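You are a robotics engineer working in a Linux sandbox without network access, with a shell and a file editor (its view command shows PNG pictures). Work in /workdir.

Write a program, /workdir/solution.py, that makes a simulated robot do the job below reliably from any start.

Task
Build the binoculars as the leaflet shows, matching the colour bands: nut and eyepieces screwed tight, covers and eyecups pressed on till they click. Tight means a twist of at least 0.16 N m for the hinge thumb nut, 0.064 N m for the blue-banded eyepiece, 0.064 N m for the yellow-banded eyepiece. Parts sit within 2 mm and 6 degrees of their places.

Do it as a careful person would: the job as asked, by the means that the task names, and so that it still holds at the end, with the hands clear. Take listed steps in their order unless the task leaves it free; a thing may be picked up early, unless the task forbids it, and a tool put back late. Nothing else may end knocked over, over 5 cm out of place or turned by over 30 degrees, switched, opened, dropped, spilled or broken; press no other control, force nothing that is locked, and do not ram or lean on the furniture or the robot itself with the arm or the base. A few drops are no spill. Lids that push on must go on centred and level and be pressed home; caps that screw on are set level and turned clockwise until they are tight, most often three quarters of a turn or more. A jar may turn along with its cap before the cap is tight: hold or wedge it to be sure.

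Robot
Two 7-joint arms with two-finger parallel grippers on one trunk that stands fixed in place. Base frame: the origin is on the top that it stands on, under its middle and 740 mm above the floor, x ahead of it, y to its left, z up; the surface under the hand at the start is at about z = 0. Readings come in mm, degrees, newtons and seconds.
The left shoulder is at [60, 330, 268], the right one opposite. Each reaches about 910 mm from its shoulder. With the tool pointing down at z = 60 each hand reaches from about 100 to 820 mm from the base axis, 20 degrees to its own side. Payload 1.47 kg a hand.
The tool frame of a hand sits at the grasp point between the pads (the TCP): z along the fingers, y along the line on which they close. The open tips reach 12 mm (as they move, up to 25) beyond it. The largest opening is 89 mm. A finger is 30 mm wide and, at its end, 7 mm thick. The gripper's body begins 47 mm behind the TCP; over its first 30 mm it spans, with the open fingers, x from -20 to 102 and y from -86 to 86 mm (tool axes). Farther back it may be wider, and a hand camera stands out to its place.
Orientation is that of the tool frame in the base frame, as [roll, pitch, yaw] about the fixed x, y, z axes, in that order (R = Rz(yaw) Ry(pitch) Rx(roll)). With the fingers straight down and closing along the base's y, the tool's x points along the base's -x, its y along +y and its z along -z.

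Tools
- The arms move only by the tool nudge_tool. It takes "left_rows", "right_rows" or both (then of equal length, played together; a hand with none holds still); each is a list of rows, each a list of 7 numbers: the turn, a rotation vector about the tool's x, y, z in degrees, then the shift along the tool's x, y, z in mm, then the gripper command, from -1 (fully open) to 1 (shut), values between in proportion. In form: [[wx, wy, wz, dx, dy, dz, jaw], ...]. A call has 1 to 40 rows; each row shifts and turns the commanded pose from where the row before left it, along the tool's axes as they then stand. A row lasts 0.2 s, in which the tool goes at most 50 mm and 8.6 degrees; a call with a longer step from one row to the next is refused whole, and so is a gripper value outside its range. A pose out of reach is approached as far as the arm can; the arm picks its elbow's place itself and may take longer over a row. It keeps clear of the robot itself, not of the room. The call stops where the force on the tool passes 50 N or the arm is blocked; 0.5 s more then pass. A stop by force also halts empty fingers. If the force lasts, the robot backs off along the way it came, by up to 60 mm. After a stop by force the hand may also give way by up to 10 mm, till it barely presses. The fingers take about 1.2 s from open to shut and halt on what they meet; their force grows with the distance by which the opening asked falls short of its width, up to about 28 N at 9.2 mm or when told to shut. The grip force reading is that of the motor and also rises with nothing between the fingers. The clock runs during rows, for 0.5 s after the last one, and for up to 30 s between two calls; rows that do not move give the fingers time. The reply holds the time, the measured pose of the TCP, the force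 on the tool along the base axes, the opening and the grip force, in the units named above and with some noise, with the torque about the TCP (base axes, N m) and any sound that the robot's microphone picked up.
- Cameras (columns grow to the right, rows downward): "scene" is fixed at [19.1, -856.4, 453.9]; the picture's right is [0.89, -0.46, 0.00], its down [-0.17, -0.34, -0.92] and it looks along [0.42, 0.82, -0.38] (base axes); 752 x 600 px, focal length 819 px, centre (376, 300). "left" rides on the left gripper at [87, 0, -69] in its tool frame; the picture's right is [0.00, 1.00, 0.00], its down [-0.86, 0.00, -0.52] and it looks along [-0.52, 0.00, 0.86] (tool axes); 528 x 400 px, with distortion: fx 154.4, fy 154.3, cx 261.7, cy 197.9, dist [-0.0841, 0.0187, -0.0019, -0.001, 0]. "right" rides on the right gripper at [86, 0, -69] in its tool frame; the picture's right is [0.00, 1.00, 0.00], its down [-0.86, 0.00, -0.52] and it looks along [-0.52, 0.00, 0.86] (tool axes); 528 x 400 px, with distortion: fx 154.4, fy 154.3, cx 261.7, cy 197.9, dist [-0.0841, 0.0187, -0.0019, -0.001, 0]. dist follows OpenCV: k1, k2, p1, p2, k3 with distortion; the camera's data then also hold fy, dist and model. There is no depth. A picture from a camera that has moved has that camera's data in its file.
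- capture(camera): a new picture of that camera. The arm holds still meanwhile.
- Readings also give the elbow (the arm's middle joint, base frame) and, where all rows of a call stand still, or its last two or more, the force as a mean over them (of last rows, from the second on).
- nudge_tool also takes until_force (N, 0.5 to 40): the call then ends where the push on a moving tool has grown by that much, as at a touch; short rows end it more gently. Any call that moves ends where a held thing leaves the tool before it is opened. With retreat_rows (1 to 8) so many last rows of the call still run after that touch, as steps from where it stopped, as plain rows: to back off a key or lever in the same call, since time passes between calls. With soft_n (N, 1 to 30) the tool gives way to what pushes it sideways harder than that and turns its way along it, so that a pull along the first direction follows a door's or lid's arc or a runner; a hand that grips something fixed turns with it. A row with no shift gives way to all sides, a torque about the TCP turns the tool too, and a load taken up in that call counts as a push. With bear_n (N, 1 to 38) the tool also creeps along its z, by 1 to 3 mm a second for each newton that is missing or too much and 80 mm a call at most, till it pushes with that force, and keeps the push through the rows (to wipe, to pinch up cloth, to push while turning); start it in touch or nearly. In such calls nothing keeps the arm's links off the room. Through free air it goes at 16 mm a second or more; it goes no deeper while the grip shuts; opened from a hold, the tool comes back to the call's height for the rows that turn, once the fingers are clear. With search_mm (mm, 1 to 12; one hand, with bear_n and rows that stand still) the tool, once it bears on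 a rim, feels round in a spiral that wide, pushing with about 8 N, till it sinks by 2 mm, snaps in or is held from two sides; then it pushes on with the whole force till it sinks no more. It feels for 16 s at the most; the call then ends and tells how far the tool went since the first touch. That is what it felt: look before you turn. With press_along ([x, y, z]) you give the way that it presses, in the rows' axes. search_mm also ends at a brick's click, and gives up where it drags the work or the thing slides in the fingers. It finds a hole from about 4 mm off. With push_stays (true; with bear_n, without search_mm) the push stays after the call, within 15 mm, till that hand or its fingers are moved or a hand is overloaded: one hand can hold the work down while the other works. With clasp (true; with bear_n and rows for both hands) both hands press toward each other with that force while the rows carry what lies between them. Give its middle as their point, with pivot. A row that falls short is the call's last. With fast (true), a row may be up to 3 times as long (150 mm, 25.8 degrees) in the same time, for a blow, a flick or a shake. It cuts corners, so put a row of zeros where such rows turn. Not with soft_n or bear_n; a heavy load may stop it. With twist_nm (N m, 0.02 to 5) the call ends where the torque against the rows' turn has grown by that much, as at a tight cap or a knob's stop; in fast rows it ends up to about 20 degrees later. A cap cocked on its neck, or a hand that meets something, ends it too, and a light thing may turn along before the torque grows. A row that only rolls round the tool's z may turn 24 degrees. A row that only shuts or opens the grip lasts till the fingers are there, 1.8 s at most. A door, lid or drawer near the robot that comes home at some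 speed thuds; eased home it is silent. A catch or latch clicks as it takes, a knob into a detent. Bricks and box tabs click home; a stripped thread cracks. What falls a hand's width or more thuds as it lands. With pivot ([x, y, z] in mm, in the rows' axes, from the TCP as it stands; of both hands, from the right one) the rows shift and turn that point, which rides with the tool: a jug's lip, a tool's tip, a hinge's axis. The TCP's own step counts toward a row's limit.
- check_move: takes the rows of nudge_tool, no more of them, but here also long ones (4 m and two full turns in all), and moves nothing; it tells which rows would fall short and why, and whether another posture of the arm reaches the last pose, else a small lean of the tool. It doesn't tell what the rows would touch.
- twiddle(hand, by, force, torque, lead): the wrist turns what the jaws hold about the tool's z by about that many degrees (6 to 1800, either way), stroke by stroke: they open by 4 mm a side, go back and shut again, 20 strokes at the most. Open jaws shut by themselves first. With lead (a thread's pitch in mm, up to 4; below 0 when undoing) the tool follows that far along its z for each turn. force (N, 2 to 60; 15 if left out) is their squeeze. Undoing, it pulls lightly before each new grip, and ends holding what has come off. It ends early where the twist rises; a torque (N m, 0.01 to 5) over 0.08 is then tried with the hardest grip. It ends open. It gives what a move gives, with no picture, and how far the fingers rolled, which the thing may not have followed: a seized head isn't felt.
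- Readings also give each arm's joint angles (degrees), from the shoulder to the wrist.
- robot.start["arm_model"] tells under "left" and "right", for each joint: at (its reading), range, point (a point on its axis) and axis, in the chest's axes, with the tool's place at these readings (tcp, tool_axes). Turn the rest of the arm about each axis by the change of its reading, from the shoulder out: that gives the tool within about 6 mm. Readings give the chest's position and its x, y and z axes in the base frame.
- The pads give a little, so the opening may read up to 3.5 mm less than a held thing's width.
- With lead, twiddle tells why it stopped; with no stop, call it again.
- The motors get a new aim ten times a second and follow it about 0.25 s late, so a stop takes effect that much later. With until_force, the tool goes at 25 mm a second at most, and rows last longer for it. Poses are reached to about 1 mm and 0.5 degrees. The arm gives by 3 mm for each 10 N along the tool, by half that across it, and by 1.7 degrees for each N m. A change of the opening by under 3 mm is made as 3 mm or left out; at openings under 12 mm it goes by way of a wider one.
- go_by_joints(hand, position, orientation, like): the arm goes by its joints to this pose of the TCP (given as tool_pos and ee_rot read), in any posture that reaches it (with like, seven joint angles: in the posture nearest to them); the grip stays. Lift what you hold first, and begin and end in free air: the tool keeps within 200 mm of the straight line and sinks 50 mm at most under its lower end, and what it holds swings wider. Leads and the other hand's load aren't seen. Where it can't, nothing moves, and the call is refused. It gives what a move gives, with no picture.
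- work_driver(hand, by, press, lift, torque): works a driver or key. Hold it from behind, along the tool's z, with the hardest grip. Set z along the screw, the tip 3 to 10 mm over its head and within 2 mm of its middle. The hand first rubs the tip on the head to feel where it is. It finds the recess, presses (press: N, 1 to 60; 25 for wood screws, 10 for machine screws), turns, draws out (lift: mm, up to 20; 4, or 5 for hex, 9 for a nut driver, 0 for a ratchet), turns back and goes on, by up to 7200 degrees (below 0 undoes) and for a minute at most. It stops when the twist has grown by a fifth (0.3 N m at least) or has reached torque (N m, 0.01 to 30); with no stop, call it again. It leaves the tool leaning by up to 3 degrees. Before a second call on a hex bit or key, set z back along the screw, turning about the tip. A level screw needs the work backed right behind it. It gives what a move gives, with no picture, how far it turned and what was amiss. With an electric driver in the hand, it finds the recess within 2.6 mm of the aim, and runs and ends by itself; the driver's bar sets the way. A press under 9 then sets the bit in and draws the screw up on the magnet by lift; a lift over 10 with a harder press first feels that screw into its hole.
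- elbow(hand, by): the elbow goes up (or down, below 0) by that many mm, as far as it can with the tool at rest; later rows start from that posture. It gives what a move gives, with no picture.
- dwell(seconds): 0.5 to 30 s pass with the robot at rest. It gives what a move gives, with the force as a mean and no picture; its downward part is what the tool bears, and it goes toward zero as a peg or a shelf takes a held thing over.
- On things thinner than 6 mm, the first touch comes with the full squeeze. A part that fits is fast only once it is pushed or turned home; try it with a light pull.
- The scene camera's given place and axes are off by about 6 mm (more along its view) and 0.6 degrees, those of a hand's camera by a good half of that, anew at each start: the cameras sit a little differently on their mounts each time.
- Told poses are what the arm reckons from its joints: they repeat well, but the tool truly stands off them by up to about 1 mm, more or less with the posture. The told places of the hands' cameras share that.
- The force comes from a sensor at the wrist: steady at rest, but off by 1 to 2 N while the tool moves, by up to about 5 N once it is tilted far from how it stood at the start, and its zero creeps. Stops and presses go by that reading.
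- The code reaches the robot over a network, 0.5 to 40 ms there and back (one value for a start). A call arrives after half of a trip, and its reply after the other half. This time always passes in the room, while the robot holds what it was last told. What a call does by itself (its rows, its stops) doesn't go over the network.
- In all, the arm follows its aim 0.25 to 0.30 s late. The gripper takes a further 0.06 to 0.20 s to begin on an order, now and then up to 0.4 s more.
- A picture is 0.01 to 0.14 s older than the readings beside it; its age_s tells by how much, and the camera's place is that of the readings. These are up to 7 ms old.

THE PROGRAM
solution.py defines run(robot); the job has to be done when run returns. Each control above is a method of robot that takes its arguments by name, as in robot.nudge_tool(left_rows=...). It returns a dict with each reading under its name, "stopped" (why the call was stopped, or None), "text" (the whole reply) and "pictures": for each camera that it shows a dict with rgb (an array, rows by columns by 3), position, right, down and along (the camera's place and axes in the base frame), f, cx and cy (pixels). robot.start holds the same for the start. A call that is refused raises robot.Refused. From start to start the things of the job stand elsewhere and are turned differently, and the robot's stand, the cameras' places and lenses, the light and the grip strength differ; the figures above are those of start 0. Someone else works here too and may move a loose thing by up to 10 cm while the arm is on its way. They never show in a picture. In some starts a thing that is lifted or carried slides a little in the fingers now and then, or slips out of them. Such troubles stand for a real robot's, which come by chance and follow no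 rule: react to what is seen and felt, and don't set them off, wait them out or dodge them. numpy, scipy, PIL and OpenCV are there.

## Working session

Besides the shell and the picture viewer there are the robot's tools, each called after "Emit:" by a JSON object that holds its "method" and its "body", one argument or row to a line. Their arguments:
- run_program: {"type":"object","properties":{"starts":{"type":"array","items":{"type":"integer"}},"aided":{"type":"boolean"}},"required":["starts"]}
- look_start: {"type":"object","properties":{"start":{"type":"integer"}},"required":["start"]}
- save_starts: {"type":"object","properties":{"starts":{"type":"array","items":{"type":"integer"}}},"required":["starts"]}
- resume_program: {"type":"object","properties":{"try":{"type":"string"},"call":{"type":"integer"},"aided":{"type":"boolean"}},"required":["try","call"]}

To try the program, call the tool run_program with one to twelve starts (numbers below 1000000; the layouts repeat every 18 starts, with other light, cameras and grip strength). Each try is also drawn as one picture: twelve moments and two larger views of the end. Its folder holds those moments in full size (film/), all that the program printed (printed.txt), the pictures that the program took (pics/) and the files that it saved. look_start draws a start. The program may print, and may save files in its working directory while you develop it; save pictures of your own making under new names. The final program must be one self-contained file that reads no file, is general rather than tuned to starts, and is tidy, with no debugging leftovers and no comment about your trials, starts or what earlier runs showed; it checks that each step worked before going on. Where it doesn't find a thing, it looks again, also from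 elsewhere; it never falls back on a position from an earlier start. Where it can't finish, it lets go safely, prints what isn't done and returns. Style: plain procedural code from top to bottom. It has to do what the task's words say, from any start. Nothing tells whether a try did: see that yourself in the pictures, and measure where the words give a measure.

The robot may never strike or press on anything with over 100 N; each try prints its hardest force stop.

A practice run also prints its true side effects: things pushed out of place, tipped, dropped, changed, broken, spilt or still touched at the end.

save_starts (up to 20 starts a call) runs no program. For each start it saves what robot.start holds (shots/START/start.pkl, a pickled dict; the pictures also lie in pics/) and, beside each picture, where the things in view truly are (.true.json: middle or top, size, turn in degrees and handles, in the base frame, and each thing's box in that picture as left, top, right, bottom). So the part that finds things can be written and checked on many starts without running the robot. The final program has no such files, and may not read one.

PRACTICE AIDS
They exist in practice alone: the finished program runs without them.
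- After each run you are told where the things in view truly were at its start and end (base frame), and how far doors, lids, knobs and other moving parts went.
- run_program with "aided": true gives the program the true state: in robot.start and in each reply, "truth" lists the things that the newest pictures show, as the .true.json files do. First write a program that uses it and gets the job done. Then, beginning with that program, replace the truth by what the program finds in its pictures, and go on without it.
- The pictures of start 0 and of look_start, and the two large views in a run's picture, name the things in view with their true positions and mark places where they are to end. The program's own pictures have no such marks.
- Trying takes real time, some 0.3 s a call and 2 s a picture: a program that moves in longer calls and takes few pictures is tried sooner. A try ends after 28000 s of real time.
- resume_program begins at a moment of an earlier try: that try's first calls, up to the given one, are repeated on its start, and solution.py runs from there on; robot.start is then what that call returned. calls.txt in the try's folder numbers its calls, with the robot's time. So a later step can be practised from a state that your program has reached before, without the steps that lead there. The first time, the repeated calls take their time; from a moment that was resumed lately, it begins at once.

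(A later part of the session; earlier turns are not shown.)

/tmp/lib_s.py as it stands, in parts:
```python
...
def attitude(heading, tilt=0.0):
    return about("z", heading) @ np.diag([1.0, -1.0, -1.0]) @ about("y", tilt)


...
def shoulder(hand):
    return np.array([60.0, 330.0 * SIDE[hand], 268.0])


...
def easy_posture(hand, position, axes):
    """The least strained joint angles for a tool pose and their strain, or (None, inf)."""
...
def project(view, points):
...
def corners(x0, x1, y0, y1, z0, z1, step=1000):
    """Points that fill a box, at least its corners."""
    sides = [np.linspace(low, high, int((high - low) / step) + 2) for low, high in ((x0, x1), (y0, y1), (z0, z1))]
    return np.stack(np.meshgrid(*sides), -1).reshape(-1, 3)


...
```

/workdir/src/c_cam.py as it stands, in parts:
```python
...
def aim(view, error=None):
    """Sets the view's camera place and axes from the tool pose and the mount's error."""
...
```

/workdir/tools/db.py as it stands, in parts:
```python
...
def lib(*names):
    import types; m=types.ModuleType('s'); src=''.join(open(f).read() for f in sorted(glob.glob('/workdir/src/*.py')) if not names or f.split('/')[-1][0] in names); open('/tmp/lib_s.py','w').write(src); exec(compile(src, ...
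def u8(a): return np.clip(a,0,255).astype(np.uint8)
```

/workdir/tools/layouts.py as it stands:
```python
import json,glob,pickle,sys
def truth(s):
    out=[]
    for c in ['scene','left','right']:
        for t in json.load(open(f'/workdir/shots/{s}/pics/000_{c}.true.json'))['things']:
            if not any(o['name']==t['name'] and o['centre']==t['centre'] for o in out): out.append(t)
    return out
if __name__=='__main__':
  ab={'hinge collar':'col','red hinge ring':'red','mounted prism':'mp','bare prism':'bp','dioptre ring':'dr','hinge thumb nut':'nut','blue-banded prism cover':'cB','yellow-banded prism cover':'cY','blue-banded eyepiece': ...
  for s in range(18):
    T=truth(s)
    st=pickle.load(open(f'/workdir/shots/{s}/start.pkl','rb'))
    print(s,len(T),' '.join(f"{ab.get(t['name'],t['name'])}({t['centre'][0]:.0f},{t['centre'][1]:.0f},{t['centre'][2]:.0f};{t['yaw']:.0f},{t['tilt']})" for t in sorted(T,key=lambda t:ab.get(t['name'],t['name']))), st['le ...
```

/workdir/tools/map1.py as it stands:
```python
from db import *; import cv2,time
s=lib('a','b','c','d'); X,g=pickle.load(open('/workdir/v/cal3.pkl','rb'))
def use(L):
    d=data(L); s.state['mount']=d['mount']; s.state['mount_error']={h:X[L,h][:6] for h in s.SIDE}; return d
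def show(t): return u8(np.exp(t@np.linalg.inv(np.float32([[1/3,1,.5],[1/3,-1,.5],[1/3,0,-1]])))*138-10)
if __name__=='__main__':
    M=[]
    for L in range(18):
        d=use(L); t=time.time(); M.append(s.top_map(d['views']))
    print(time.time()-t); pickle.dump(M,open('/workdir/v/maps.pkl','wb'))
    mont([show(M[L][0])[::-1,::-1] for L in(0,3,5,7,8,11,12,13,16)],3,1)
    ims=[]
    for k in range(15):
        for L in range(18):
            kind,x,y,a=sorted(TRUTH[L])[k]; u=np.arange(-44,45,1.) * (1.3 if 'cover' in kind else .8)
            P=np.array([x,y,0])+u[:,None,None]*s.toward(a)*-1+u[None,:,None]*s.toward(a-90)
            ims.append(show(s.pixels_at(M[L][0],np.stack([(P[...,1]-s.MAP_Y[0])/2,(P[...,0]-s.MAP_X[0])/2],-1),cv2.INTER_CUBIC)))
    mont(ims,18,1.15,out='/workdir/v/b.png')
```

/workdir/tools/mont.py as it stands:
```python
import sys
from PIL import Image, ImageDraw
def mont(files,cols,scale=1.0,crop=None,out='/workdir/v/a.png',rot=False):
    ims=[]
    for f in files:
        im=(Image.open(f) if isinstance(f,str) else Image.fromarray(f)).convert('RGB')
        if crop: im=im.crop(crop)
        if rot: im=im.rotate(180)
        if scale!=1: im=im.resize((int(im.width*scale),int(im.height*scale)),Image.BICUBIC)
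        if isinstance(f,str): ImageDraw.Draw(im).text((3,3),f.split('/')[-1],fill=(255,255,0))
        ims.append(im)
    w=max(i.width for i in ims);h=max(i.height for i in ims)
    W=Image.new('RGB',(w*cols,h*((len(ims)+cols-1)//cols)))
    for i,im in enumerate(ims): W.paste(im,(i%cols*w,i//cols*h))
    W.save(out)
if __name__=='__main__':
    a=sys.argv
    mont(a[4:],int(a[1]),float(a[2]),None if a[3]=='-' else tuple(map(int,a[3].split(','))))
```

```bash
cd /workdir/tools; cat > /tmp/t.py <<'E'
import sys; sys.path.insert(0,'/workdir/tools')
from db import *
s=lib('a','b')
for a in (90,89,88,87,-90,0): print(a,s.easy_posture('left',np.array([316,0,112.]),s.attitude(a)))
for z in(20,112,200,320):
  for r in range(160,760,40):
    p=s.shoulder('left')*[1,1,0]+[r,0,z]; print(r,[round(float(s.easy_posture('left',p,s.attitude(a))[1]),1) for a in(0,1,2)],end=' ')
  print()
E
python3 /tmp/t.py; cat /workdir/e1.py | head -60
```

```text
90 (array([-25.23,   1.65,  77.46, 137.47,  -2.4 ,  42.19, 144.  ]), np.float64(1.667438657996288))
89 (array([123.71,   1.13, -71.53, 137.48,   1.59,  42.17, 140.  ]), np.float64(1.4215445582940283))
88 (array([ 78.49,   0.4 , -26.3 , 137.48,   0.26,  42.16, 140.  ]), np.float64(0.1920874443933151))
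87 (array([-11.34,   0.8 ,  63.55, 137.48,  -1.07,  42.17, 140.  ]), np.float64(1.1218575503908166))
-90 (array([-25.23,   1.65,  77.46, 137.47,  -2.4 ,  42.19, -36.  ]), np.float64(1.6674386579962917))
0 (array([ 78.49,   0.4 , -26.3 , 137.48,   0.26,  42.16,  52.  ]), np.float64(0.1920874443932824))
160 [4.1, 4.1, 4.1] 200 [3.8, 3.8, 3.8] 240 [2.6, 2.4, 2.5] 280 [0.6, 0.6, 0.6] 320 [0.1, 2.2, 2.2] 360 [0.0, 0.0, 0.0] 400 [0.0, 0.0, 0.0] 440 [0.0, 0.0, 0.0] 480 [0.0, 0.0, 0.0] 520 [0.0, 0.0, 0.0] 560 [0.0, 0.0, 0.0] 600 [0.0, 0.0, 0.0] 640 [0.0, 0.0, 0.0] 680 [0.0, 0.0, 0.0] 720 [0.0, 0.0, 0.0] 
160 [3.4, 3.4, 3.4] 200 [2.3, 2.3, 2.3] 240 [0.9, 0.9, 0.9] 280 [0.3, 0.3, 0.3] 320 [0.1, 0.1, 0.1] 360 [0.0, 0.0, 0.0] 400 [0.0, 0.1, 0.3] 440 [0.0, 0.0, 0.2] 480 [0.0, 0.0, 0.0] 520 [0.0, 0.0, 0.0] 560 [0.0, 0.0, 0.0] 600 [0.0, 0.0, 0.0] 640 [0.0, 0.0, 0.0] 680 [0.0, 0.0, 0.0] 720 [inf, inf, inf] 
160 [0.7, 0.7, 0.7] 200 [0.4, 0.4, 0.4] 240 [0.2, 0.2, 0.2] 280 [0.0, 0.0, 0.0] 320 [0.0, 0.0, 0.0] 360 [0.0, 0.0, 0.0] 400 [0.0, 0.0, 0.0] 440 [0.0, 0.1, 0.2] 480 [0.0, 0.1, 0.3] 520 [0.0, 0.0, 0.0] 560 [0.0, 0.0, 0.0] 600 [0.0, 0.0, 0.0] 640 [0.0, 0.0, 0.0] 680 [0.0, 0.0, 0.0] 720 [inf, inf, inf] 
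160 [0.0, 0.0, 0.0] 200 [0.0, 0.0, 0.0] 240 [0.0, 0.0, 0.0] 280 [0.0, 0.0, 0.0] 320 [0.0, 0.0, 0.0] 360 [0.0, 0.0, 0.0] 400 [0.0, 0.0, 0.0] 440 [0.0, 0.0, 0.1] 480 [0.0, 1.4, 1.4] 520 [0.0, 0.0, 0.1] 560 [0.0, 0.0, 0.0] 600 [0.0, 0.0, 0.0] 640 [0.0, 0.0, 0.0] 680 [inf, inf, inf] 720 [inf, inf, inf] 
def run(robot):
    init(robot); h='right'; out=[]
    p=np.array([230,-440,250.])
    for hd,gaps in((-117,(89,45,20)),(-27,(45,))):
        travel(h,p,attitude(hd),level=250,rest=2)
        for g in gaps:
            set_gap(h,g); out.append((dict(command('capture',camera='scene')['pictures']['scene']),tool_pose(h),g))
    pickle.dump(out,open('hand.pkl','wb'))
    for x,hd,tl in((430,0,65),(520,0,60),(200,0,0)):
        R=attitude(hd,tl); q=np.array([x,-360,30.]); poses=swing(h,q,R,240); rows=rows_through(h,poses[::2]+poses[-1:]); r=command('check_move',right_rows=rows); print(x,len(rows),{k:v for k,v in r.items() if 'hand' in k or k=='stopped'},r['text'][:100])
```

```bash
cd /workdir/tools; cat > /tmp/t.py <<'E'
import sys; sys.path.insert(0,'/workdir/tools')
from map1 import *
d=use(14); ims=[]
for h in('left',):
  x=X[14,h]
  for v in d['cal'][h]:
    s.aim(v); im=cv2.resize(u8(v['rgb']*1.2),None,fx=4,fy=4,interpolation=cv2.INTER_CUBIC); c=(s.project(v,x[6:9]+[0,0,60])*4).astype(int)
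    for box,col in(((-31,31,-77,77,56,56),(255,0,0)),((-14,23,-70,70,88,88),(0,255,0))):
        P=s.corners(*box)[::2][[0,1,3,2]]+x[6:9]; P=np.vstack([np.linspace(P[i],P[(i+1)%4],10) for i in range(4)]); cv2.polylines(im,[np.int32(s.project(v,P)*4+1.5)],True,col,1)
    im=cv2.copyMakeBorder(im,300,300,300,300,0); ims.append(im[c[1]:c[1]+600,c[0]:c[0]+600])
mont(ims,2,.9)
E
python3 /tmp/t.py
```

```text
(no output)
```

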